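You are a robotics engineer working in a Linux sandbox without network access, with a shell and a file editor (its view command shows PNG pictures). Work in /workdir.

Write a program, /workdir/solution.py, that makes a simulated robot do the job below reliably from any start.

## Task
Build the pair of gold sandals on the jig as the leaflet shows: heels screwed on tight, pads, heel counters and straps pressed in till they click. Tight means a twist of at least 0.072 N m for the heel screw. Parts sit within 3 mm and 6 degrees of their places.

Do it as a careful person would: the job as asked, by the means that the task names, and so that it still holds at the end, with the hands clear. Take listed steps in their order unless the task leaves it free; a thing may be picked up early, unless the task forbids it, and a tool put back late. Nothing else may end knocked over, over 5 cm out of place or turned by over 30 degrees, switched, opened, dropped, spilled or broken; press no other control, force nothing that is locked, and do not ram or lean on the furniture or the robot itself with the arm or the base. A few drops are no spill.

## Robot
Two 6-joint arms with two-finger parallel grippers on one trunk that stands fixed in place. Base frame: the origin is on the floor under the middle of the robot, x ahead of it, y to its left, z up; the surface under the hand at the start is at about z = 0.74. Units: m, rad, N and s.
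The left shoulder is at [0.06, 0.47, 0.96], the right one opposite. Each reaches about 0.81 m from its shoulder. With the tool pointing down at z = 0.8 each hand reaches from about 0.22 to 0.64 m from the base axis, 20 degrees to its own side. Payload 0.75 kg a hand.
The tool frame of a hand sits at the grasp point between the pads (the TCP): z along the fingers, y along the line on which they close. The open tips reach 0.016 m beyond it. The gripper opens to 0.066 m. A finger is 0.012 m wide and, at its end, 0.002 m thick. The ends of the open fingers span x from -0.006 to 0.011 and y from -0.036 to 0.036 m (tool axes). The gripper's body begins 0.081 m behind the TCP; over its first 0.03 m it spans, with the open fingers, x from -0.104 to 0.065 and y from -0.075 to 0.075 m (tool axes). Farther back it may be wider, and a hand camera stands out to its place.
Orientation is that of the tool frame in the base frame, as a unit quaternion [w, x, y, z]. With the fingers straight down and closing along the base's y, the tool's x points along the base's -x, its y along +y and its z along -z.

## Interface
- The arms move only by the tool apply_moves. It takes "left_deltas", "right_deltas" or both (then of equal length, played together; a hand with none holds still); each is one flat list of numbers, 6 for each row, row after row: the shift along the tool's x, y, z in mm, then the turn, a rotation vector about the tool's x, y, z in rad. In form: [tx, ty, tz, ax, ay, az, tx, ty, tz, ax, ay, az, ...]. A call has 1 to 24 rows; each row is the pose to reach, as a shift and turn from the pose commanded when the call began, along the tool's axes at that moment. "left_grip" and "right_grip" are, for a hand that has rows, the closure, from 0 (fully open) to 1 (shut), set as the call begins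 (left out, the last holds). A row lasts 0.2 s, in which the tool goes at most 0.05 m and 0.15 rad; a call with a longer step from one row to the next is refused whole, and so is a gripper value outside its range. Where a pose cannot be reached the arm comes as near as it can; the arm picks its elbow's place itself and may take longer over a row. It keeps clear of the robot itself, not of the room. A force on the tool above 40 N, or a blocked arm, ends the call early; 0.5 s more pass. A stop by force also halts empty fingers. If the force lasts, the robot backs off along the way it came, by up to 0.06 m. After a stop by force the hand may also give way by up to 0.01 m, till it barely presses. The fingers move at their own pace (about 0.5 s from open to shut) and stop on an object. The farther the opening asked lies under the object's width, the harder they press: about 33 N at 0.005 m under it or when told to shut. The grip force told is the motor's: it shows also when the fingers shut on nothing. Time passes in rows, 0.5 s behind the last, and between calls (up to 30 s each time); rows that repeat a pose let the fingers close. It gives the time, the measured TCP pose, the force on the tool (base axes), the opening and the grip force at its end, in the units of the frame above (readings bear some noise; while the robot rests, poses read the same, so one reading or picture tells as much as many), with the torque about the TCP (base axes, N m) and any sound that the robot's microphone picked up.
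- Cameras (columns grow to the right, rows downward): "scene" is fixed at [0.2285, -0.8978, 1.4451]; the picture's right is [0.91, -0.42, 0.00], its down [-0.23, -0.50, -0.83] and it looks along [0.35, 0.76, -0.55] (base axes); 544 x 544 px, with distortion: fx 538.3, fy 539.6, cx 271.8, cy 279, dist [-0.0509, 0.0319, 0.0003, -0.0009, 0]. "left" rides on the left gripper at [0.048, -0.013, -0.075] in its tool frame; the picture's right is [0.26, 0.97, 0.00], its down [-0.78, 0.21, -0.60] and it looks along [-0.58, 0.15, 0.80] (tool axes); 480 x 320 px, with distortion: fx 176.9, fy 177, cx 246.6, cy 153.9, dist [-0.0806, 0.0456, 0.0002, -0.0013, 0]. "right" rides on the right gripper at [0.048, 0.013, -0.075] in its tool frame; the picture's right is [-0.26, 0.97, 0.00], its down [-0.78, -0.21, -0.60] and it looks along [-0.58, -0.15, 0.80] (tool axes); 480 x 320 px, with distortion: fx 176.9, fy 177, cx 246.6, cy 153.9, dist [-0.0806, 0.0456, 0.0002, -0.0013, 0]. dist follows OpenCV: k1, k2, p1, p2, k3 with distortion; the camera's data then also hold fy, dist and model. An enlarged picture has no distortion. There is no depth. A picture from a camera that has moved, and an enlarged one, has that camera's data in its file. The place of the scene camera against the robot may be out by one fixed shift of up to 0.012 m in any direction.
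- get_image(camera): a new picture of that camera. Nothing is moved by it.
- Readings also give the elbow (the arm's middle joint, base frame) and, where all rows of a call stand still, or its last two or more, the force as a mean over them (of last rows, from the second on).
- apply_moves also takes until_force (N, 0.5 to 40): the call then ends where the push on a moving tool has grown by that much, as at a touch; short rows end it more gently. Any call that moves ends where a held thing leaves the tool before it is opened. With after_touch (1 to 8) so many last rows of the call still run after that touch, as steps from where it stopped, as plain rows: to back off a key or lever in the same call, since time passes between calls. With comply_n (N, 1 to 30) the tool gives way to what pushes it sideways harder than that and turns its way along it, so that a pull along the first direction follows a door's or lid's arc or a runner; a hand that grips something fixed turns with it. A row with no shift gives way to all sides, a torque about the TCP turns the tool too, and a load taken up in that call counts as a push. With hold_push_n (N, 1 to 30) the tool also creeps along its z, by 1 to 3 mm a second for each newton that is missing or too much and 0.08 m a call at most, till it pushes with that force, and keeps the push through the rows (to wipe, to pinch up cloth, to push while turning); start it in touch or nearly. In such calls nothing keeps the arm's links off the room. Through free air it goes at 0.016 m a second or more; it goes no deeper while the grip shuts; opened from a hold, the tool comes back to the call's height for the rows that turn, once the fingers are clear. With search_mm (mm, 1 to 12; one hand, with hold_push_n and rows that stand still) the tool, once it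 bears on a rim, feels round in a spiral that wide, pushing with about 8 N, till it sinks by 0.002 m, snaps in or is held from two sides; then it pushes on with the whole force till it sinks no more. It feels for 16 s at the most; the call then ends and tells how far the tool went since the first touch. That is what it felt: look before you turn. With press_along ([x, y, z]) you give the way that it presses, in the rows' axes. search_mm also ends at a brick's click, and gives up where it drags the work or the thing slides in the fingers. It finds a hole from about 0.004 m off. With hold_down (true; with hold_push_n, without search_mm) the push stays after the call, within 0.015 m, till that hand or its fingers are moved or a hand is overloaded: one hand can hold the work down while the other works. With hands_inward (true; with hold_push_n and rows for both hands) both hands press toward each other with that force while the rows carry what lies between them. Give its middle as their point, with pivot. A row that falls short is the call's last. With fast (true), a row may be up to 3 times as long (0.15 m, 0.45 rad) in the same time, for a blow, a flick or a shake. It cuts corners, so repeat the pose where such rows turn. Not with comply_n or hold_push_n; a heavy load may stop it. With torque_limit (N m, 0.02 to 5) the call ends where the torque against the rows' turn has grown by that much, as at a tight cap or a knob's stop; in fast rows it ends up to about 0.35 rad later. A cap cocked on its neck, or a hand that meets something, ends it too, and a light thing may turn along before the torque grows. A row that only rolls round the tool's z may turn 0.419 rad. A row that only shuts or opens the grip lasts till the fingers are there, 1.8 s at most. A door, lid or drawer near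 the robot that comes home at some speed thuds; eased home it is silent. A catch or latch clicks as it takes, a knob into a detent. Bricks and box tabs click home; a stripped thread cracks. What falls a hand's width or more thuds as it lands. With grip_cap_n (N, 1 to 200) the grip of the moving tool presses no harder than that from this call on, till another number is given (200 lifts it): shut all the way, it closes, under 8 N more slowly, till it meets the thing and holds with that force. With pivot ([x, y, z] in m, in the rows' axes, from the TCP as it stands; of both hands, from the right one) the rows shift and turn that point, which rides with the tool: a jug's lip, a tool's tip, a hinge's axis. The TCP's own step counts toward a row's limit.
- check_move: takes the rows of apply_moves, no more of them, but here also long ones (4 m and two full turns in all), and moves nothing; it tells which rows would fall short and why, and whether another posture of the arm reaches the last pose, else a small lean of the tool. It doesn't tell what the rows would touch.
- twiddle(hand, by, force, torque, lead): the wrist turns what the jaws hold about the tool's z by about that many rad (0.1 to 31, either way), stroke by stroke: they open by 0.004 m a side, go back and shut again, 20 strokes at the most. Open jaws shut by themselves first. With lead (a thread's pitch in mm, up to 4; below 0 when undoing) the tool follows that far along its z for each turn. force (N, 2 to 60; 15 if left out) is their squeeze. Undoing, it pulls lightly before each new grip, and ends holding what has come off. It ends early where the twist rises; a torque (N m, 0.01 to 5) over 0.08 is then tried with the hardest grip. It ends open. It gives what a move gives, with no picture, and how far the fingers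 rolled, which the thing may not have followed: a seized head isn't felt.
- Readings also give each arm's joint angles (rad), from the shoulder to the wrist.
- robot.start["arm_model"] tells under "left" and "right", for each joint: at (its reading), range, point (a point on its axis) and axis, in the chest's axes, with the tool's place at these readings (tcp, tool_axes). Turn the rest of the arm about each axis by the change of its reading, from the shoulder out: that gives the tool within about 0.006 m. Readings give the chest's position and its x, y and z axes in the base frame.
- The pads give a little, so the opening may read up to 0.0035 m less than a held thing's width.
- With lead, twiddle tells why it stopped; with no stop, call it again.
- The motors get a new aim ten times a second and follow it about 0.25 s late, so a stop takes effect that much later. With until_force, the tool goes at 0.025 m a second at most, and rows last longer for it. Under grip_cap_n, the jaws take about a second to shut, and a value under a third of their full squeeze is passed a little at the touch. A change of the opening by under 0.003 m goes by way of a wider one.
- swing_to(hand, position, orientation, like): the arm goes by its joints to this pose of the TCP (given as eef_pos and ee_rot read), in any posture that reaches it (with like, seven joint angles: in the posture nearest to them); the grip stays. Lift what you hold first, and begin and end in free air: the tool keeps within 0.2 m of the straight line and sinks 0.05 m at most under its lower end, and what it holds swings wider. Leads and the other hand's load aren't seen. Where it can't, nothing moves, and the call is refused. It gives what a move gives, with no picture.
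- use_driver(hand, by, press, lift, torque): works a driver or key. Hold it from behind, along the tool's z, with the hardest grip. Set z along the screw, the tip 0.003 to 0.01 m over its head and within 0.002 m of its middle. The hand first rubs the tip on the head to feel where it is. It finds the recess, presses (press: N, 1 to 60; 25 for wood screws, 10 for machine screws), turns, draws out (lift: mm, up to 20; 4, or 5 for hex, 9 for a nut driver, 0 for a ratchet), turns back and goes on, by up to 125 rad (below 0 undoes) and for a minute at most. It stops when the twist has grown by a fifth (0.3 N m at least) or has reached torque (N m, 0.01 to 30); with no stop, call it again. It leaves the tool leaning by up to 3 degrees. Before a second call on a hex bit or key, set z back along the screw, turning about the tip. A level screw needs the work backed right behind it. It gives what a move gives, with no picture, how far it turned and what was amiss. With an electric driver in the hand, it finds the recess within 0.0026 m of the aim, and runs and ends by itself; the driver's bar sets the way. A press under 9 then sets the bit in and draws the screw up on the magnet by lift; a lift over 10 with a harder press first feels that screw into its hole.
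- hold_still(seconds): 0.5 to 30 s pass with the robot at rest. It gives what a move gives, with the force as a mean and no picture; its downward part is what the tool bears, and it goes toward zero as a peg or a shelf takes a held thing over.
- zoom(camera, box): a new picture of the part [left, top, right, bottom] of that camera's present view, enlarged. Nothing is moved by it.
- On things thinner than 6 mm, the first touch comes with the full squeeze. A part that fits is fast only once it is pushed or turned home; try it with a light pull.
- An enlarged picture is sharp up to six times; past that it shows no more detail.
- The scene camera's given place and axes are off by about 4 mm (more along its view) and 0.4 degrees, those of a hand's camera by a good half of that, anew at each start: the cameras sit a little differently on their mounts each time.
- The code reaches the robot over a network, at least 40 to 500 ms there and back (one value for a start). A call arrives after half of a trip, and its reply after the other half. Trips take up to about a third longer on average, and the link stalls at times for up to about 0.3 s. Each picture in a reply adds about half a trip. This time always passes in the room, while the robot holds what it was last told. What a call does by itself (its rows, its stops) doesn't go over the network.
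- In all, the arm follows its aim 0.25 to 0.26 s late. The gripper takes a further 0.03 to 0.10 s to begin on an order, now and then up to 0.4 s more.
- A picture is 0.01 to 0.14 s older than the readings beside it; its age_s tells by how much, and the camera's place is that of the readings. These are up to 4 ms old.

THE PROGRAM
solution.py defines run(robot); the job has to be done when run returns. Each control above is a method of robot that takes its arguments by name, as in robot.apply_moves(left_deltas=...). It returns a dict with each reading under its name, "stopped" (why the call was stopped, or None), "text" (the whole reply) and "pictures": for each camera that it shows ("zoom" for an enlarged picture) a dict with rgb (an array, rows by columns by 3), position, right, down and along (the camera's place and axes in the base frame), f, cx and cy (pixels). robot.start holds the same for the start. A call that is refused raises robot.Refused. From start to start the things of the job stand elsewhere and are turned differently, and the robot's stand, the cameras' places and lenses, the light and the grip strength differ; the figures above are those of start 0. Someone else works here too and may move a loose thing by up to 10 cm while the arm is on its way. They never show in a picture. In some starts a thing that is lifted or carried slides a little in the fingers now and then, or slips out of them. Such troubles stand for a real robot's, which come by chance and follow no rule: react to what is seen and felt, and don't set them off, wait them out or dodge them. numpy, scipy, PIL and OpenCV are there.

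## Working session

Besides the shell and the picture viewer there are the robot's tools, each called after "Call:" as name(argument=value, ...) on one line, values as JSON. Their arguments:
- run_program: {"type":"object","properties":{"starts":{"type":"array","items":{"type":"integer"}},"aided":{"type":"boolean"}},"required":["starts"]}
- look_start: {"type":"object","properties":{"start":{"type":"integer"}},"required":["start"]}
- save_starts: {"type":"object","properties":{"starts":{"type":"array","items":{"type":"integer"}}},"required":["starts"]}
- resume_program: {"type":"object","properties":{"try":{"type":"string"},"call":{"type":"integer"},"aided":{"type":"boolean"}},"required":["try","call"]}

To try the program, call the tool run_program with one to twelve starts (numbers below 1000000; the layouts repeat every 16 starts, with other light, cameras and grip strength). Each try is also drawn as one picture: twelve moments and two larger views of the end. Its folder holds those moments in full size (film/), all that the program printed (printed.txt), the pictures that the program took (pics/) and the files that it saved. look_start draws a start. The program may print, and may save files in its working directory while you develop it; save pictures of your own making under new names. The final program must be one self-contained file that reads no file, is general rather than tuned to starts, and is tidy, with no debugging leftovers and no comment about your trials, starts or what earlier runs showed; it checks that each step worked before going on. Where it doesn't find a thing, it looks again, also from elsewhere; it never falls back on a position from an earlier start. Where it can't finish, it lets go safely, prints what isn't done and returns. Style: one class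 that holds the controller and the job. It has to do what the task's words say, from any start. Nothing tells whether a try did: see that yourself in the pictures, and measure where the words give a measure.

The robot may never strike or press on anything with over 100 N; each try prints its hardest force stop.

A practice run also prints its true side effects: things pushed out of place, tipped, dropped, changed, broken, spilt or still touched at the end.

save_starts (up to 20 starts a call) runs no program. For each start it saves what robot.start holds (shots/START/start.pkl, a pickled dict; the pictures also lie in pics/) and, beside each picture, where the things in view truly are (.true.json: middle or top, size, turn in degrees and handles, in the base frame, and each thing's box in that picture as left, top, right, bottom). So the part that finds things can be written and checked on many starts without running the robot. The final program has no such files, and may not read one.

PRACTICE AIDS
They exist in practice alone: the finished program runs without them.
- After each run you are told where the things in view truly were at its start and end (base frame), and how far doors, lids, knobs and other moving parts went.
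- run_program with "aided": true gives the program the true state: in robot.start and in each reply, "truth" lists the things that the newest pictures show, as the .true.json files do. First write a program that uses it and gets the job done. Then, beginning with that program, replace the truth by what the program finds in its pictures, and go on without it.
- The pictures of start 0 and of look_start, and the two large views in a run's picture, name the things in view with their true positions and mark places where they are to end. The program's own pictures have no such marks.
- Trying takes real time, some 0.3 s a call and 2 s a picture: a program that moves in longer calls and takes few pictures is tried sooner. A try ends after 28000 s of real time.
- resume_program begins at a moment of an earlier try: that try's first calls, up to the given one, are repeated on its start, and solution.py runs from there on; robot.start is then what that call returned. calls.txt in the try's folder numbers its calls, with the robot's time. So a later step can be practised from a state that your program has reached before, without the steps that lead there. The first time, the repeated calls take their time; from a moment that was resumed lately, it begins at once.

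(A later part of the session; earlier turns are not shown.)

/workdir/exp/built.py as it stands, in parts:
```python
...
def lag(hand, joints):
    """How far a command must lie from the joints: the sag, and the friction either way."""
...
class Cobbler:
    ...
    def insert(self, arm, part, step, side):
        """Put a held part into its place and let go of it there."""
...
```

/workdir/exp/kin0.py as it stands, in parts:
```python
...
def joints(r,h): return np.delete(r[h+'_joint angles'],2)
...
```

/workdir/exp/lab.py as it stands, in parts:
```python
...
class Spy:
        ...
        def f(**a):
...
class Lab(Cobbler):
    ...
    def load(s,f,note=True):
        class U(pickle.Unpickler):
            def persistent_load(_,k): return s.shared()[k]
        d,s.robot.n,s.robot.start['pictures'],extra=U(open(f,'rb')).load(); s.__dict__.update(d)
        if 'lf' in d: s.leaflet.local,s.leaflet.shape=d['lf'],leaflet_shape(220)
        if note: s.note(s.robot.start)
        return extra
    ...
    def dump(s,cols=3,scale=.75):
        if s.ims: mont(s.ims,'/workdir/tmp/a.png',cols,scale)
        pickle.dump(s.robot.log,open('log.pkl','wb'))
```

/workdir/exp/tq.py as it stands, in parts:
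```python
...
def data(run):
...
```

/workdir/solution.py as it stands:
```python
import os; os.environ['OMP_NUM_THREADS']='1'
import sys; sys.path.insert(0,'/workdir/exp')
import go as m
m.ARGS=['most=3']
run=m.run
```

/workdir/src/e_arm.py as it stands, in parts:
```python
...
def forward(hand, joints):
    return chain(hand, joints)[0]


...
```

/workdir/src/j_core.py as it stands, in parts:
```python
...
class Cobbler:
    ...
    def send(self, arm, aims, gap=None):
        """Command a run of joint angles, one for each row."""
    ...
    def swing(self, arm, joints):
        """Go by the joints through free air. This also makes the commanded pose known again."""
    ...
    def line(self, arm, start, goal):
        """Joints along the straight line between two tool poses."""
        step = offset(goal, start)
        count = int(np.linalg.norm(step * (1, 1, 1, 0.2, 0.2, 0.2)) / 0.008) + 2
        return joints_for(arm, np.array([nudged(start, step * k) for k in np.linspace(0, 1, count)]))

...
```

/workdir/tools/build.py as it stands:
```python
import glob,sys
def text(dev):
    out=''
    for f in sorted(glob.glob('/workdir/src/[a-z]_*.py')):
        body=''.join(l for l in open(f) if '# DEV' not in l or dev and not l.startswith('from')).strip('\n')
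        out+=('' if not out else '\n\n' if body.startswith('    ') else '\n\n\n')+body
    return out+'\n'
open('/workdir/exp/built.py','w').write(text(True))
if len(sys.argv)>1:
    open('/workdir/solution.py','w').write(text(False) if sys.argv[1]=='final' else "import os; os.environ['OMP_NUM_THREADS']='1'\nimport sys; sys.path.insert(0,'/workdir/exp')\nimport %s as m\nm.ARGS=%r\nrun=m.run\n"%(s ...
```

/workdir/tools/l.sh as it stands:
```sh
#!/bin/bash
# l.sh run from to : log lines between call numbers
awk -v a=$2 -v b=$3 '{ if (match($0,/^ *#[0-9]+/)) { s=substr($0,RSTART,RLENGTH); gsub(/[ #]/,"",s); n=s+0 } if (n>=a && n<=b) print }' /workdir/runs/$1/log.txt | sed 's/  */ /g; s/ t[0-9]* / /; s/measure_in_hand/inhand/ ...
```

```bash
cd /workdir && cat > /tmp/a.py <<'E'
import sys; sys.path.insert(0,'/workdir/exp')
from tq import *
np.set_printoptions(precision=1,suppress=True,linewidth=200)
A=data(sys.argv[1]); 
for r in A:
    if int(sys.argv[2])<=r[0]<=int(sys.argv[3]):
        h='left' if r[1]>0 else 'right'; q,c,tau,sag=r[2:8],r[8:14],r[14:20],r[20:26]
        print(int(r[0]),h[0],int(r[-1]),'q',(q[[1,2,4]]*1e3).round(1),'lead',((c-q-sag)[[1,2,4]]*1e3).round(0),'tau/k',(tau/STIFFNESS*1e3)[[1,2,4]].round(0),'z %.1f'%(forward(h,q)[2,3]*1e3+220),'r %.1f'%(np.hypot(*forward(h,q)[:2,3])*1e3))
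print(lag(h,q))
E
python /tmp/a.py 034_start2 255 282
```

```text
255 l 5 q [1135.2  630.7 1168.8] lead [ -2.  18. -10.] tau/k [ 8. 11. 49.] z 53.6 r 639.5
256 l 9 q [1118.8  640.4 1181.9] lead [-4. -8.  4.] tau/k [ 6. 12. 68.] z 60.0 r 637.2
257 l 8 q [1072.9  605.  1261.1] lead [-1.  2. -3.] tau/k [-2.  0. 12.] z 97.4 r 636.1
259 l 24 q [ 801.5  780.4 1602.3] lead [-16.   1.   2.] tau/k [-5.  1. 28.] z 185.8 r 549.4
260 l 13 q [1010.7  668.  1566.9] lead [ 7.  5. -4.] tau/k [ -6. -12. -59.] z 108.3 r 568.0
262 l 7 q [1042.2  698.3 1517.3] lead [-4. 12. -8.] tau/k [ -8. -11. -44.] z 81.6 r 567.2
263 r 22 q [ 505.8 1845.8  806.6] lead [-1.  1. -0.] tau/k [1. 4. 6.] z 100.3 r 482.0
266 l 3 q [1042.3  708.7 1505.3] lead [15. -1.  5.] tau/k [ 5.  7. 30.] z 78.2 r 567.0
267 l 1 q [1042.2  708.7 1505.3] lead [22. -4.  3.] tau/k [ -5. -12. -64.] z 78.4 r 567.1
268 l 1 q [1045.1  702.6 1510.6] lead [25. -1. -5.] tau/k [ -0.  -4. -27.] z 78.7 r 567.1
269 l 1 q [1052.8  701.4 1509.2] lead [22. -1. -7.] tau/k [ -4. -10. -55.] z 74.8 r 566.7
270 l 1 q [1056.1  701.7 1503.5] lead [22. -2. -6.] tau/k [ -5. -11. -65.] z 73.0 r 567.4
271 l 1 q [1061.7  695.2 1503.9] lead [18.  5. -9.] tau/k [ -6. -14. -71.] z 71.6 r 568.1
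272 l 1 q [1067.3  686.9 1505.3] lead [ 12.  16. -12.] tau/k [ -7. -15. -74.] z 70.6 r 568.8
273 l 1 q [1068.5  689.8 1503.6] lead [  8.  19. -12.] tau/k [ 7.  9. 34.] z 69.1 r 568.3
274 l 1 q [1068.4  691.2 1502.7] lead [  7.  22. -14.] tau/k [11. 10. 27.] z 68.7 r 568.2
275 l 1 q [1068.8  692.7 1500.1] lead [  6.  25. -14.] tau/k [ 3.  2. -3.] z 68.0 r 568.3
276 l 1 q [1068.7  705.5 1489. ] lead [ 5. 16. -6.] tau/k [ 6.  9. 37.] z 64.3 r 567.3
277 l 1 q [1068.8  707.2 1486.3] lead [ 8. 15. -6.] tau/k [10. 13. 47.] z 63.7 r 567.4
278 l 2 q [1066.4  691.2 1493.4] lead [  1.  24. -12.] tau/k [21. 20. 49.] z 69.5 r 570.2
279 l 3 q [1065.6  693.2 1492.2] lead [  2.  22. -11.] tau/k [ -2.  -4. -18.] z 69.5 r 570.1
280 l 8 q [1063.2  661.3 1528.5] lead [-3.  1.  2.] tau/k [-1.  2. 22.] z 80.0 r 570.7
281 l 7 q [1060.8  539.1 1641.1] lead [ 7. 13. -9.] tau/k [ -5.  -9. -49.] z 118.0 r 575.0
(array([-0., -0., -0.,  0.,  0., -0.]), array([0., 0., 0., 0., 0., 0.]))
```

```bash
cd /workdir && cat > /tmp/b.py <<'E'
import sys,pickle,numpy as np
L=pickle.load(open('/workdir/runs/%s/log.pkl'%sys.argv[1],'rb'))
for n,k,a,r in L:
    if int(sys.argv[2])<=n<=int(sys.argv[3]):
        h=a.get('hand') or ('left' if 'left_deltas' in a else 'right'); d=np.reshape(a.get(h+'_deltas',[0]*6),(-1,6))
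        print(n,h[0],len(d),d[-1,:3].round(1).tolist(),d[-1,5].round(2),'L',r['left_eef_pos'],r['left_contact_force'],'R',r['right_eef_pos'],r['right_contact_force'],r[h+'_moment'])
E
python /tmp/b.py 034_start2 262 266;  python /tmp/b.py 034_start2 478 520
```

```text
262 l 7 [-7.7, 0.1, 21.5] 0.0 L [0.3671, -0.0069, 0.8216] [-6.8, 6.3, -1.7] R [0.4798, -0.1853, 0.8688] [0.8, -0.1, -0.7] [-0.13, -0.11, 0.02]
263 r 22 [-76.3, -49.3, 119.0] 1.07 L [0.3678, -0.0075, 0.8241] [0.0, 0.0, 0.5] R [0.3647, -0.0964, 0.8403] [2.2, 1.6, 0.2] [-0.01, 0.09, 0.12]
266 l 3 [-2.9, 2.2, 9.4] -0.0 L [0.3676, -0.0063, 0.8182] [3.8, -5.3, 0.8] R [0.3646, -0.0964, 0.8403] [2.2, 2.0, -0.3] [0.1, 0.11, -0.05]
478 l 24 [422.6, 276.2, -492.8] -1.33 L [0.3246, 0.5486, 1.1433] [4.9, 0.3, 3.4] R [0.3802, -0.2159, 0.8723] [-0.2, -0.2, -0.1] [0.02, -0.2, 0.0]
479 l 1 [-4.4, 0.5, 0.3] -0.0 L [0.3244, 0.5494, 1.1428] [0.5, 0.0, -0.3] R [0.3802, -0.2159, 0.8724] [0.0, -0.3, -0.3] [-0.08, 0.17, -0.04]
480 r 16 [-28.7, 24.3, 94.0] -0.34 L [0.3246, 0.5496, 1.1432] [0.2, -0.3, -0.2] R [0.3667, -0.1204, 0.8482] [1.4, 0.4, -1.2] [0.03, 0.01, 0.04]
481 l 21 [91.0, -547.0, 243.2] 0.86 L [0.4216, 0.0101, 0.8776] [-1.0, -0.1, -1.2] R [0.3666, -0.1205, 0.8483] [1.7, 1.2, -0.8] [0.01, -0.04, 0.08]
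484 r 7 [0.0, 0.0, 0.0] -2.7 L [0.4218, 0.0101, 0.878] [-0.2, 1.3, -1.0] R [0.3664, -0.12, 0.8485] [1.8, 0.8, 0.1] [-0.09, 0.07, -0.01]
485 r 9 [-0.5, -1.1, 17.6] 0.01 L [0.4221, 0.0102, 0.878] [0.8, -0.5, -0.4] R [0.365, -0.1207, 0.8281] [1.6, 2.1, -1.0] [-0.06, 0.1, -0.03]
486 r 3 [0.0, -0.0, -0.2] 0.0 L [0.4221, 0.0102, 0.878] [4.0, -3.4, -0.5] R [0.3672, -0.1199, 0.8309] [-1.6, -2.6, -1.6] [0.17, -0.09, 0.04]
487 r 3 [-0.0, -0.0, 0.0] -0.0 L [0.4221, 0.0103, 0.878] [4.4, -3.3, -0.7] R [0.3659, -0.1206, 0.83] [1.2, 1.7, 0.1] [-0.08, 0.09, -0.05]
488 r 3 [0.0, -0.0, -0.0] 0.0 L [0.422, 0.0104, 0.878] [2.8, -2.8, -1.0] R [0.3664, -0.1198, 0.8299] [-0.3, -1.2, -1.6] [0.08, -0.12, 0.04]
489 r 2 [-0.7, 0.1, 1.3] -0.0 L [0.422, 0.0104, 0.878] [3.2, -1.5, -1.2] R [0.3664, -0.1198, 0.83] [3.2, 2.3, -0.9] [-0.04, 0.01, 0.06]
490 r 5 [0.0, 0.0, 0.0] 0.0 L [0.422, 0.0105, 0.8781] [3.3, -1.5, -0.4] R [0.3667, -0.1202, 0.8302] [2.3, 2.2, 0.1] [-0.05, 0.05, 0.02]
491 r 7 [0.0, 0.0, 0.0] 2.8 L [0.422, 0.0106, 0.8781] [2.6, -2.5, -0.7] R [0.3666, -0.1203, 0.8301] [2.4, 1.3, 0.3] [-0.11, 0.06, 0.0]
492 r 7 [0.0, 0.0, 0.0] 2.59 L [0.422, 0.0106, 0.8782] [1.3, -1.3, 0.0] R [0.3665, -0.1204, 0.8301] [4.0, 3.4, -0.3] [-0.1, 0.03, -0.02]
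493 r 3 [0.0, 0.0, 0.0] 0.0 L [0.422, 0.0107, 0.8783] [2.2, -1.4, -0.1] R [0.3663, -0.1205, 0.83] [3.2, 3.1, -0.1] [-0.06, 0.04, 0.0]
494 r 14 [0.0, 0.0, 0.0] 0.88 L [0.4221, 0.0107, 0.8784] [0.9, -0.6, -0.7] R [0.3658, -0.1209, 0.8299] [1.6, 2.1, 0.0] [-0.13, 0.11, -0.03]
495 r 3 [0.7, -0.1, -1.1] 0.01 L [0.4221, 0.0107, 0.8785] [0.5, -0.9, -1.7] R [0.3661, -0.1204, 0.8299] [2.2, 3.0, -1.2] [0.01, 0.0, -0.01]
496 r 2 [-1.2, 0.4, 1.0] -0.0 L [0.4222, 0.0108, 0.8787] [1.9, -1.9, -1.0] R [0.366, -0.1205, 0.8299] [3.6, 4.3, -0.7] [-0.09, 0.08, 0.01]
497 r 5 [0.0, 0.0, 0.0] 0.0 L [0.4222, 0.0108, 0.8788] [1.6, -0.8, -1.4] R [0.366, -0.1206, 0.8299] [2.2, 2.2, -0.1] [-0.05, 0.02, 0.0]
498 r 7 [0.0, 0.0, 0.0] 2.8 L [0.4222, 0.0108, 0.8789] [1.2, -0.7, -0.3] R [0.3669, -0.1208, 0.8298] [2.4, 2.7, 0.3] [-0.01, -0.09, 0.03]
499 r 7 [0.0, 0.0, 0.0] 2.59 L [0.4222, 0.0108, 0.879] [1.5, -0.5, -0.2] R [0.3664, -0.1212, 0.8298] [0.8, 1.0, 0.4] [0.01, -0.05, 0.03]
500 r 3 [0.0, 0.0, 0.0] 0.0 L [0.4223, 0.0108, 0.879] [1.7, -0.6, -0.8] R [0.366, -0.121, 0.83] [1.6, 0.7, 0.5] [-0.04, -0.04, 0.06]
501 r 14 [0.0, 0.0, 0.0] 0.88 L [0.4223, 0.0108, 0.8792] [1.8, -0.5, -0.5] R [0.3655, -0.1207, 0.8301] [0.8, -0.2, -1.6] [0.16, -0.07, -0.02]
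502 r 3 [1.2, -0.4, -0.8] 0.02 L [0.4223, 0.0108, 0.8795] [0.9, -1.0, -0.6] R [0.3652, -0.1208, 0.8289] [1.6, 1.9, -0.5] [-0.15, 0.09, 0.04]
503 r 3 [0.0, -0.0, -0.0] -0.0 L [0.4223, 0.0108, 0.8796] [0.6, -0.8, 0.2] R [0.3663, -0.1194, 0.8292] [0.0, -0.6, -1.3] [0.09, -0.1, 0.02]
504 r 3 [0.0, -0.0, -0.0] 0.0 L [0.4223, 0.0108, 0.8796] [2.0, -0.2, -0.2] R [0.3671, -0.1201, 0.8306] [3.5, 2.6, -1.1] [-0.06, 0.0, 0.02]
505 r 3 [-0.0, -0.0, 0.0] 0.0 L [0.4223, 0.0108, 0.8797] [1.0, -0.5, -0.4] R [0.3658, -0.1196, 0.8303] [2.9, 3.1, 0.2] [-0.07, 0.09, -0.04]
506 r 3 [-0.0, 0.0, 0.0] -0.0 L [0.4223, 0.0108, 0.8797] [0.7, -0.2, 0.4] R [0.3665, -0.1198, 0.8291] [0.0, -1.2, -1.2] [0.05, -0.14, 0.03]
507 r 2 [-0.6, 0.1, 1.6] 0.0 L [0.4224, 0.0108, 0.8798] [1.0, 0.4, -0.2] R [0.3664, -0.1198, 0.8291] [2.9, 3.4, 0.0] [-0.07, 0.01, 0.01]
508 r 5 [0.0, 0.0, 0.0] 0.0 L [0.4224, 0.0108, 0.8798] [-0.2, -0.9, -0.2] R [0.3664, -0.1199, 0.8291] [-0.1, 0.7, -0.4] [-0.1, 0.02, 0.0]
509 r 7 [0.0, 0.0, 0.0] 2.8 L [0.4224, 0.0108, 0.8799] [0.2, -0.6, -0.6] R [0.3665, -0.1202, 0.829] [3.3, 1.9, 0.4] [-0.09, -0.04, -0.01]
510 r 7 [0.0, 0.0, 0.0] 2.58 L [0.4224, 0.0108, 0.88] [0.4, -1.2, 0.2] R [0.3664, -0.1207, 0.8291] [0.5, -0.1, -0.5] [-0.09, 0.0, -0.01]
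511 r 3 [0.0, 0.0, 0.0] 0.0 L [0.4223, 0.0109, 0.8798] [1.1, -1.4, -0.1] R [0.3664, -0.1206, 0.8291] [-0.4, 0.7, -0.8] [0.02, -0.02, 0.05]
512 r 14 [0.0, 0.0, 0.0] 0.88 L [0.4223, 0.0109, 0.8799] [0.6, -0.1, 0.8] R [0.3661, -0.1205, 0.8292] [1.3, 1.9, 0.1] [-0.12, 0.03, 0.02]
513 r 3 [0.6, -0.1, -1.3] 0.02 L [0.4223, 0.0109, 0.8799] [1.3, -0.2, 0.0] R [0.3658, -0.1196, 0.829] [-0.6, 0.6, -0.7] [0.06, -0.1, 0.04]
514 r 3 [0.0, -0.0, -0.0] 0.0 L [0.4223, 0.0109, 0.88] [1.1, -0.6, -0.1] R [0.3672, -0.1201, 0.8297] [0.0, -0.7, -1.2] [0.04, -0.17, 0.06]
515 r 3 [-0.0, 0.0, 0.0] -0.0 L [0.4223, 0.0109, 0.88] [0.2, -0.7, 0.2] R [0.366, -0.119, 0.8295] [2.7, 3.8, 0.4] [-0.09, 0.13, 0.01]
516 r 3 [-0.0, 0.0, 0.0] 0.0 L [0.4223, 0.0109, 0.8801] [0.5, 0.2, 0.1] R [0.3665, -0.1198, 0.8288] [1.3, 0.6, -0.7] [0.13, -0.13, 0.02]
517 r 2 [-0.6, 0.1, 1.6] -0.0 L [0.4224, 0.0109, 0.8801] [-0.9, 1.3, -0.1] R [0.3665, -0.1198, 0.8289] [3.4, 2.4, 0.3] [-0.15, 0.08, 0.02]
518 r 5 [0.0, 0.0, 0.0] 0.0 L [0.4224, 0.0108, 0.8803] [-0.8, 0.8, -0.2] R [0.3665, -0.1197, 0.8288] [2.6, 3.7, 0.9] [-0.13, 0.1, -0.02]
519 r 7 [0.0, 0.0, 0.0] 2.8 L [0.4225, 0.0105, 0.8804] [0.0, -0.6, -0.7] R [0.3661, -0.1204, 0.8289] [0.7, 0.0, -0.2] [0.04, -0.13, 0.01]
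520 r 7 [0.0, 0.0, 0.0] 2.59 L [0.4225, 0.0105, 0.8805] [-0.3, 0.2, -0.6] R [0.3662, -0.1202, 0.8289] [-0.6, -1.8, -0.1] [0.08, -0.18, 0.04]
```

```bash
cd /workdir && cat > exp/x6.py <<'E'
from lab import *
def run(robot):
    S=int(os.getcwd().split('start')[-1].split('_')[0]); s=Lab(robot); a=s.arms['left']; out=[]
    q=np.array([0.6,0.75,0.7,0,1.6,0.]); s.swing(a,q)
    n=(1,3,1,1)[S]
    def step(tag,d):
        if S==2: s.swing(a,a.aim+d-lag('left',a.aim+d-lag('left',a.aim+d)[0])[0])
        else: s.send(a,[a.aim+d]*n)
        out.append((tag,a.aim.copy(),a.joints.copy(),s.robot.last['left_contact_force'],s.robot.last['clock']))
    rad=np.array([0,-1,2,0,-1,0])*1.5e-3; j2=np.eye(6)[1]*3e-3
    if S==3: rad,j2=np.eye(6)[2]*3e-3,np.eye(6)[0]*1e-3
    for tag,d,k in (('z',0*rad,10),('in',rad,18),('out',-rad,18),('z',0*rad,4),('dn',j2,20),('up',-j2,24)):
        for _ in range(k): step(tag,d)
    pickle.dump(out,open('o.pkl','wb'))
E
python tools/build.py x6
```

```text
(no output)
```

Call:
run_program(starts=[0,1,2,3], aided=true)

```text
start 0: the program ran to its end; ended at 87 s after 95 calls; force stops 0; side effects: none; picture: runs/035_start0/film.png
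truly, at the start (base frame, m): block heel middle [0.626, 0.349, 0.774], turned 47.0 degrees; left sandal sole middle [0.505, 0.12, 0.775], turned -90.0 degrees; block heel middle [0.478, 0.409, 0.765], turned 120.0 degrees; right sandal sole middle [0.505, -0.24, 0.775], turned -90.0 degrees; heel pad middle [0.365, 0.225, 0.761], turned -90.0 degrees; heel counter middle [0.384, 0.288, 0.77], turned 166.0 degrees; wide strap middle [0.571, 0.42, 0.764], turned 160.0 degrees; bow strap middle [0.667, 0.193, 0.753], turned -148.0 degrees; heel pad middle [0.365, -0.345, 0.761], turned -90.0 degrees; heel counter middle [0.326, -0.271, 0.769], turned 138.0 degrees; wide strap middle [0.589, -0.323, 0.773], turned -94.0 degrees; bow strap middle [0.74, -0.474, 0.747], turned 43.0 degrees; sandal kit board middle [0.49, -0.06, 0.767], turned -90.0 degrees; sandal jig middle [0.505, -0.06, 0.756], turned -90.0 degrees; cross screwdriver middle [0.49, -0.438, 0.764], turned 0.0 degrees
truly, at the end (base frame, m): block heel middle [0.626, 0.349, 0.774], turned 47.0 degrees; left sandal sole middle [0.505, 0.12, 0.775], turned -90.0 degrees; block heel middle [0.478, 0.409, 0.765], turned 120.0 degrees; right sandal sole middle [0.505, -0.24, 0.775], turned -90.0 degrees; heel pad middle [0.365, 0.225, 0.761], turned -90.0 degrees; heel counter middle [0.384, 0.288, 0.77], turned 166.0 degrees; wide strap middle [0.571, 0.42, 0.764], turned 160.0 degrees; bow strap middle [0.667, 0.193, 0.753], turned -148.0 degrees; heel pad middle [0.365, -0.345, 0.761], turned -90.0 degrees; heel counter middle [0.326, -0.271, 0.769], turned 138.0 degrees; wide strap middle [0.589, -0.323, 0.773], turned -94.0 degrees; bow strap middle [0.74, -0.474, 0.747], turned 43.0 degrees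; sandal kit board middle [0.49, -0.06, 0.767], turned -90.0 degrees; sandal jig middle [0.505, -0.06, 0.756], turned -90.0 degrees; sandal leaflet middle [0.797, -0.054, 0.873], turned -86.0 degrees; cross screwdriver middle [0.49, -0.438, 0.764], turned 0.0 degrees

start 1: the program ran to its end; ended at 119 s after 95 calls; force stops 0; side effects: none; picture: runs/035_start1/film.png
truly, at the start (base frame, m): block heel middle [0.718, 0.352, 0.765], turned -102.0 degrees; left sandal sole middle [0.455, 0.17, 0.775], turned -90.0 degrees; block heel middle [0.685, 0.257, 0.765], turned -169.0 degrees; right sandal sole middle [0.455, -0.19, 0.775], turned -90.0 degrees; heel pad middle [0.315, 0.275, 0.761], turned -90.0 degrees; heel counter middle [0.565, 0.297, 0.774], turned -74.0 degrees; wide strap middle [0.323, 0.336, 0.773], turned 129.0 degrees; bow strap middle [0.284, 0.167, 0.756], turned -65.0 degrees; heel screw middle [0.275, 0.043, 0.758], turned -159.0 degrees; heel pad middle [0.315, -0.295, 0.761], turned -90.0 degrees; heel counter middle [0.416, -0.273, 0.774], turned -114.0 degrees; wide strap middle [0.48, -0.295, 0.775], turned -90.0 degrees; bow strap middle [0.536, -0.327, 0.77], turned -168.0 degrees; sandal jig middle [0.455, -0.01, 0.756], turned -90.0 degrees; sandal kit board middle [0.44, -0.01, 0.767], turned -90.0 degrees; cross screwdriver middle [0.44, -0.388, 0.764], turned 0.0 degrees
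truly, at the end (base frame, m): block heel middle [0.718, 0.352, 0.765], turned -102.0 degrees; left sandal sole middle [0.455, 0.17, 0.775], turned -90.0 degrees; block heel middle [0.685, 0.257, 0.765], turned -169.0 degrees; right sandal sole middle [0.455, -0.19, 0.775], turned -90.0 degrees; heel pad middle [0.315, 0.275, 0.761], turned -90.0 degrees; heel counter middle [0.565, 0.297, 0.774], turned -74.0 degrees; wide strap middle [0.323, 0.336, 0.773], turned 129.0 degrees; bow strap middle [0.284, 0.167, 0.756], turned -65.0 degrees; heel screw middle [0.275, 0.043, 0.758], turned -159.0 degrees; heel pad middle [0.315, -0.295, 0.761], turned -90.0 degrees; heel counter middle [0.416, -0.273, 0.774], turned -114.0 degrees; wide strap middle [0.48, -0.295, 0.775], turned -90.0 degrees; bow strap middle [0.536, -0.327, 0.77], turned -168.0 degrees; sandal jig middle [0.455, -0.01, 0.756], turned -90.0 degrees; sandal kit board middle [0.44, -0.01, 0.767], turned -90.0 degrees; sandal leaflet middle [0.749, -0.073, 0.873], turned -94.0 degrees

start 2: the program ran to its end; ended at 83 s after 95 calls; force stops 0; side effects: none; picture: runs/035_start2/film.png
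truly, at the start (base frame, m): block heel middle [0.519, 0.273, 0.774], turned 74.0 degrees; left sandal sole middle [0.455, 0.12, 0.775], turned -90.0 degrees; block heel middle [0.675, 0.286, 0.765], turned 104.0 degrees; right sandal sole middle [0.455, -0.24, 0.775], turned -90.0 degrees; heel screw middle [0.381, 0.46, 0.749], turned 172.0 degrees; heel pad middle [0.315, 0.225, 0.761], turned -90.0 degrees; heel counter middle [0.443, 0.275, 0.77], turned -120.0 degrees; wide strap middle [0.6, 0.401, 0.764], turned -121.0 degrees; bow strap middle [0.402, 0.372, 0.758], turned 65.0 degrees; heel screw middle [0.607, 0.208, 0.758], turned -5.0 degrees; heel pad middle [0.315, -0.345, 0.761], turned -90.0 degrees; heel counter middle [0.678, -0.392, 0.76], turned 83.0 degrees; wide strap middle [0.424, -0.34, 0.773], turned 106.0 degrees; bow strap middle [0.56, -0.324, 0.769], turned -15.0 degrees; sandal jig middle [0.455, -0.06, 0.756], turned -90.0 degrees; sandal kit board middle [0.44, -0.06, 0.767], turned -90.0 degrees
truly, at the end (base frame, m): block heel middle [0.519, 0.273, 0.774], turned 74.0 degrees; left sandal sole middle [0.455, 0.12, 0.775], turned -90.0 degrees; block heel middle [0.675, 0.286, 0.765], turned 104.0 degrees; right sandal sole middle [0.455, -0.24, 0.775], turned -90.0 degrees; heel screw middle [0.381, 0.46, 0.749], turned 172.0 degrees; heel pad middle [0.315, 0.225, 0.761], turned -90.0 degrees; heel counter middle [0.443, 0.275, 0.77], turned -120.0 degrees; wide strap middle [0.6, 0.401, 0.764], turned -121.0 degrees; bow strap middle [0.402, 0.372, 0.758], turned 65.0 degrees; heel screw middle [0.607, 0.208, 0.758], turned -5.0 degrees; heel pad middle [0.315, -0.345, 0.761], turned -90.0 degrees; heel counter middle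 [0.678, -0.392, 0.76], turned 83.0 degrees; wide strap middle [0.424, -0.34, 0.773], turned 106.0 degrees; bow strap middle [0.56, -0.324, 0.769], turned -15.0 degrees; sandal jig middle [0.455, -0.06, 0.756], turned -90.0 degrees; sandal kit board middle [0.44, -0.06, 0.767], turned -90.0 degrees

start 3: the program ran to its end; ended at 80 s after 95 calls; force stops 0; side effects: none; picture: runs/035_start3/film.png
truly, at the start (base frame, m): block heel middle [0.638, 0.436, 0.765], turned 118.0 degrees; left sandal sole middle [0.505, 0.12, 0.775], turned -90.0 degrees; block heel middle [0.557, 0.451, 0.765], turned -5.0 degrees; right sandal sole middle [0.505, -0.24, 0.775], turned -90.0 degrees; heel screw middle [0.523, 0.402, 0.749], turned 12.0 degrees; heel pad middle [0.365, 0.225, 0.761], turned -90.0 degrees; heel counter middle [0.393, 0.298, 0.77], turned -127.0 degrees; wide strap middle [0.61, 0.198, 0.773], turned 159.0 degrees; bow strap middle [0.319, 0.159, 0.755], turned 141.0 degrees; heel screw middle [0.571, 0.358, 0.758], turned -36.0 degrees; heel pad middle [0.365, -0.345, 0.761], turned -90.0 degrees; heel counter middle [0.333, -0.254, 0.77], turned -169.0 degrees; wide strap middle [0.702, -0.372, 0.764], turned 139.0 degrees; bow strap middle [0.625, -0.322, 0.769], turned 92.0 degrees; sandal kit board middle [0.49, -0.06, 0.767], turned -90.0 degrees; sandal jig middle [0.505, -0.06, 0.756], turned -90.0 degrees
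truly, at the end (base frame, m): block heel middle [0.638, 0.436, 0.765], turned 118.0 degrees; left sandal sole middle [0.505, 0.12, 0.775], turned -90.0 degrees; block heel middle [0.557, 0.451, 0.765], turned -5.0 degrees; right sandal sole middle [0.505, -0.24, 0.775], turned -90.0 degrees; heel screw middle [0.523, 0.402, 0.749], turned 12.0 degrees; heel pad middle [0.365, 0.225, 0.761], turned -90.0 degrees; heel counter middle [0.393, 0.298, 0.77], turned -127.0 degrees; wide strap middle [0.61, 0.198, 0.773], turned 159.0 degrees; bow strap middle [0.319, 0.159, 0.755], turned 141.0 degrees; heel screw middle [0.571, 0.358, 0.758], turned -36.0 degrees; heel pad middle [0.365, -0.345, 0.761], turned -90.0 degrees; heel counter middle [0.333, -0.254, 0.77], turned -169.0 degrees; wide strap middle [0.702, -0.372, 0.764], turned 139.0 degrees; bow strap middle [0.625, -0.322, 0.769], turned 92.0 degrees; sandal jig middle [0.505, -0.06, 0.756], turned -90.0 degrees; sandal kit board middle [0.49, -0.06, 0.767], turned -90.0 degrees
```

```bash
cd /workdir && cat > /tmp/c.py <<'E'
import sys; sys.path.insert(0,'/workdir/exp')
from lab import *
ims=[]
for S in range(4):
    o=pickle.load(open('runs/035_start%d/o.pkl'%S,'rb')); A=np.array([r[1]-lag('left',r[2])[0] for r in o]); Q=np.array([r[2] for r in o]); q0=np.array([0.6,0.75,0.7,0,1.6,0.])
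    im=np.full((400,800,3),255,np.uint8)
    for v in range(-60,80,20): cv2.line(im,(0,int(240-v*3)),(800,int(240-v*3)),(220,220,220))
    for j,c in ((0,(0,0,0)),(1,(255,0,0)),(2,(0,0,255)),(4,(0,160,0))):
        for D,t in ((A,1),(Q,2)):
            cv2.polylines(im,[np.c_[np.arange(len(D))*8+10,240-(D[:,j]-q0[j])*3000].astype(np.int32)],False,c,t)
    ims.append(im)
cv2.imwrite('tmp/a.png',np.vstack([np.hstack(ims[:2]),np.hstack(ims[2:])]))
E
python /tmp/c.py
```

```text
(no output)
```

View /workdir/tmp/a.png

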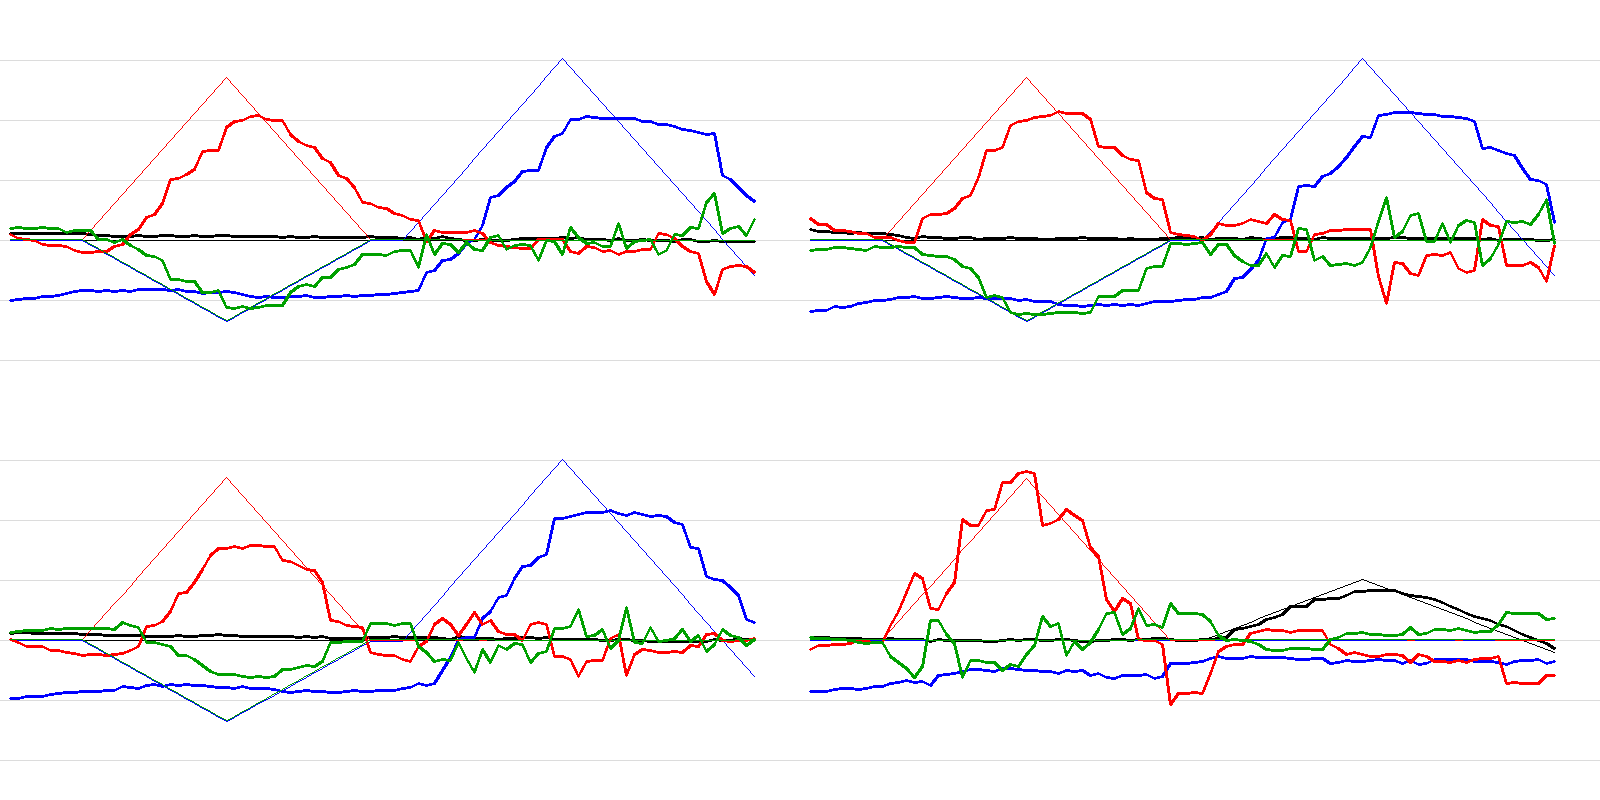

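```bash
cd /workdir && cat > /tmp/a.py <<'E'
import sys,glob; sys.path.insert(0,'/workdir/exp')
from tq import *
np.set_printoptions(precision=1,suppress=True,linewidth=200)
A=np.vstack([data(f.split('/')[1]) for f in glob.glob('runs/03[34]_*/log.pkl')]); q,c,sag=A[:,2:8],A[:,8:14],A[:,20:26]; e=(c-q-sag)*1e3
for lo,hi in ((0.3,.6),(.6,.7),(.7,.8),(.8,.9),(.9,1),(1,1.1),(1.1,1.3),(1.3,1.5),(1.5,2),(2,3)):
    m=(q[:,2]>lo)&(q[:,2]<=hi); m1=m&(A[:,-1]==1)
    print(lo,hi,m.sum(),np.percentile(e[m,2],(2,16,50,84,98)),np.percentile(e[m,4],(2,16,50,84,98)),'| one row',m1.sum(),np.percentile(e[m1,2],(2,16,50,84,98)) if m1.sum()>3 else '',np.percentile(e[m1,1],(16,50,84)) if m1.sum()>3 else '')
E
python /tmp/a.py
```

```text
0.3 0.6 40 [-19.1  -8.3   3.1  17.9  25.9] [-16.2 -10.5  -1.9   3.2  11.9] | one row 10 [-16.8  -8.1  -3.4  18.7  28.5] [-2.2  9.1 19.6]
0.6 0.7 113 [-13.6  -4.4   2.7  12.7  24.7] [-13.5  -8.7  -3.    2.4   7.4] | one row 7 [-1.4  4.9 18.1 22.1 24.5] [ 3.3  7.3 12.1]
0.7 0.8 116 [-11.2  -3.4   7.9  13.9  21.6] [-18.3 -10.   -4.3   2.4   5.3] | one row 59 [-2.4  3.2 12.1 16.3 22.5] [11.5 18.6 22.4]
0.8 0.9 196 [-8.9 -2.1  3.4  9.1 14.6] [-15.4  -7.2  -1.8   2.7   7.2] | one row 95 [-6.1  1.   5.5 10.5 15.5] [17.2 21.3 23.4]
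0.9 1 179 [-12.1  -4.6   1.8   7.9  13.7] [-11.3  -7.2  -1.7   3.5   7.3] | one row 82 [-13.   -7.    4.1  10.3  13.9] [17.1 20.3 23.2]
1 1.1 242 [-9.2 -3.4  1.1  8.1 13.3] [-14.3  -6.6  -0.5   3.6   7.9] | one row 126 [-7.  -1.4  2.3  9.  14. ] [16.5 20.5 23.7]
1.1 1.3 403 [-10.   -3.3   0.6   4.2  13.4] [-9.8 -4.3 -1.2  2.2  7.1] | one row 60 [-11.8  -8.1  -2.   13.1  18.3] [11.5 21.4 24.6]
1.3 1.5 310 [-7.4 -0.8  2.2  4.5 10. ] [-9.6 -3.6 -0.8  1.6  6.1] | one row 74 [-4.8 -0.3  2.7  7.  12.8] [18.4 20.5 22.3]
1.5 2 398 [-7.8 -2.5  0.9  3.9  8.6] [-7.3 -2.9 -0.3  2.6  5.6] | one row 38 [-9.6 -1.7  0.8  3.1  5.8] [17.1 19.3 22.7]
2 3 146 [-6.7 -1.9  0.9  4.5 10.7] [-9.8 -3.2 -0.6  2.3  4.8] | one row 0  
```

```bash
cd /workdir && tools/l.sh 034_start0 405 480 170 | grep -v twist | head -30; tools/l.sh 034_start0 405 480 60 | grep twist | awk '{printf "%s/%s ",$2,$5}'; ls runs/034_start0/v | grep screw | tr '\n' ' '; cat tools/mont.py; sed -n '/^def loose/,/^def search_pose/p' src/d_vision.py
```

```text
#411 creep 21 (-0.2 0.8 14.5|2)(-0.5 0.8 14.2|1)(-1.0 1.2 11.4|1)(-1.0 1.6 9.6|1)(-1.3 1.3 9.2|2)(-0.1 -0.2 8.1|2)(0.5 -1.3 8.4|3)(0.2 -1.3 7.0|2)(-0.2 -1.0 4.8|4)
#417 meas gauge 2 0.89 [-0.6 1.2 -0.4 -0. 0.5 -0.4]
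#417 sits screw right [-0. 0.3 4.6 -0. 0.5 -0. ] False [([-76, -55, 69], 11.0, 0)]
#417 STEP screw ['left', 'right']
#423 meas gauge 2 0.90 [-0.3 -0. -0. 0.4 -0.3 -0.4]
#423 sits screw right [-0.1 0.2 4.3 0.6 0.1 -0. ] False [([-76, -55, 69], 11.0, 0)]
-0.002/3.9 0.019/3.6 -0.020/3.2 0.022/2.9 0.019/2.8 0.009/2.7 0.029/2.6 0.081/2.5 -0.000/2.4 -0.010/2.3 -0.021/2.2 0.029/2.1 -0.010/2.0 0.039/1.9 370_screw.jpg 382_screw.jpg 385_screw.jpg 389_screw.jpg 417_screw.jpg 423_screw.jpg 492_screw.jpg 497_screw.jpg 537_screw.jpg 539_screw.jpg 551_screw.jpg 555_screw.jpg 559_screw.jpg 584_screw.jpg 589_screw.jpg 651_screw.jpg import sys, cv2, numpy as np
def mont(files, out, cols=2, scale=1.0):
    ims=[cv2.imread(f) if isinstance(f,str) else f for f in files]
    if scale!=1: ims=[cv2.resize(i,None,fx=scale,fy=scale,interpolation=cv2.INTER_CUBIC if scale>1 else cv2.INTER_AREA) for i in ims]
    h=max(i.shape[0] for i in ims); w=max(i.shape[1] for i in ims)
    rows=(len(ims)+cols-1)//cols
    M=np.zeros((rows*h,cols*w,3),np.uint8)
    for k,i in enumerate(ims):
        M[(k//cols)*h:(k//cols)*h+i.shape[0],(k%cols)*w:(k%cols)*w+i.shape[1]]=i
    cv2.imwrite(out,M)
if __name__=='__main__':
    mont(sys.argv[4:], sys.argv[1], int(sys.argv[2]), float(sys.argv[3]))
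def loose(frame, information, about=None):
    """A frame that a fit may move, with what is known of it beforehand (in its parent's axes)."""
    return Record(frame=frame, information=information,
                  about=(frame.local if about is None else about).copy())


def levers(frame, points, pull):
    """How distances along pull change when a frame is nudged in its parent's axes."""
    axes = np.eye(3) if frame.parent is None else world(frame.parent)[:3, :3]
    return np.c_[pull @ axes, np.cross(points - world(frame)[:3, 3], pull) @ axes]


def fit(views, targets, bodies, free, reaches=(10, 4)):
    """Move the free frames till the targets' edges lie on the edges in the pictures.

    Gives, for each target, the share of its outline that was found and how many points showed,
    and for each free frame the covariance that is left.
    """
    size = 6 * len(free)
    for reach in reaches:
        traces = [outline(view, body, bodies, 4 if reach < 8 else 6)
                  for view in views for body in targets]
        traces = [find_edges(trace, reach) for trace in traces if len(trace.points)]
        for blur in np.geomspace(reach / 2, max(reach / 7, 0.6), 5):
            normal, right = np.zeros((size, size)), np.zeros(size)
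            for k, item in enumerate(free):
                block = slice(6 * k, 6 * k + 6)
                normal[block, block] = item.information
                right[block] = item.information @ offset(item.about, item.frame.local)
            for trace in traces:
                seen = edge_errors(trace, blur)
                rows = np.zeros((len(seen.error), size))
                for k, item in enumerate(free):
                    sign = (among(item.frame, lineage(trace.body))
                            - among(item.frame, lineage(trace.view.camera)))
                    if sign:
                        rows[:, 6 * k:6 * k + 6] = sign * levers(item.frame, seen.points, seen.pull)
                weight = 0.5 * seen.sure * trace.trust / seen.spread ** 2
                normal += rows.T @ (rows * weight[:, None])
                right += rows.T @ (weight * seen.error)
            for item, step in zip(free, np.linalg.solve(normal, right).reshape(-1, 6)):
                item.frame.local = nudged(item.frame.local, step)
    found, shown = np.zeros((2, len(targets)))
    for trace in traces:
        k = next(k for k, body in enumerate(targets) if body is trace.body)
        found[k] += np.sum(np.minimum(edge_errors(trace, 0.8).sure / 0.7, 1) * trace.trust)
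        shown[k] += trace.trust.sum()
    covariance = np.linalg.inv(normal)
    return Record(share=found / np.maximum(shown, 1), shown=shown, found=found, traces=traces,
                  covariance=[covariance[k:k + 6, k:k + 6] for k in range(0, size, 6)])


def paint_maps(view, paints, blur):
    """For each paint, how likely each pixel shows it."""
    tone = tones(view.smooth) - view.white
    tone[view.smooth.min(2) > 235] = 0
    odds = {p: likeness(tone, p) for p in (TABLE, MAT, JIG, WHITE, WOOD, CREAM, GOLD, BLACK, ANY)}
    total = sum(odds.values())
    return [cv2.GaussianBlur((odds[p] / total).astype(np.float32), (0, 0), blur) for p in paints]


def search_pose(view, points, paints, pivot, sigma, rounds=12, crowd=360):
```

```bash
cd /workdir && python tools/mont.py tmp/a.png 1 1 runs/034_start0/v/423_screw.jpg runs/034_start0/v/589_screw.jpg
```

```text
(no output)
```

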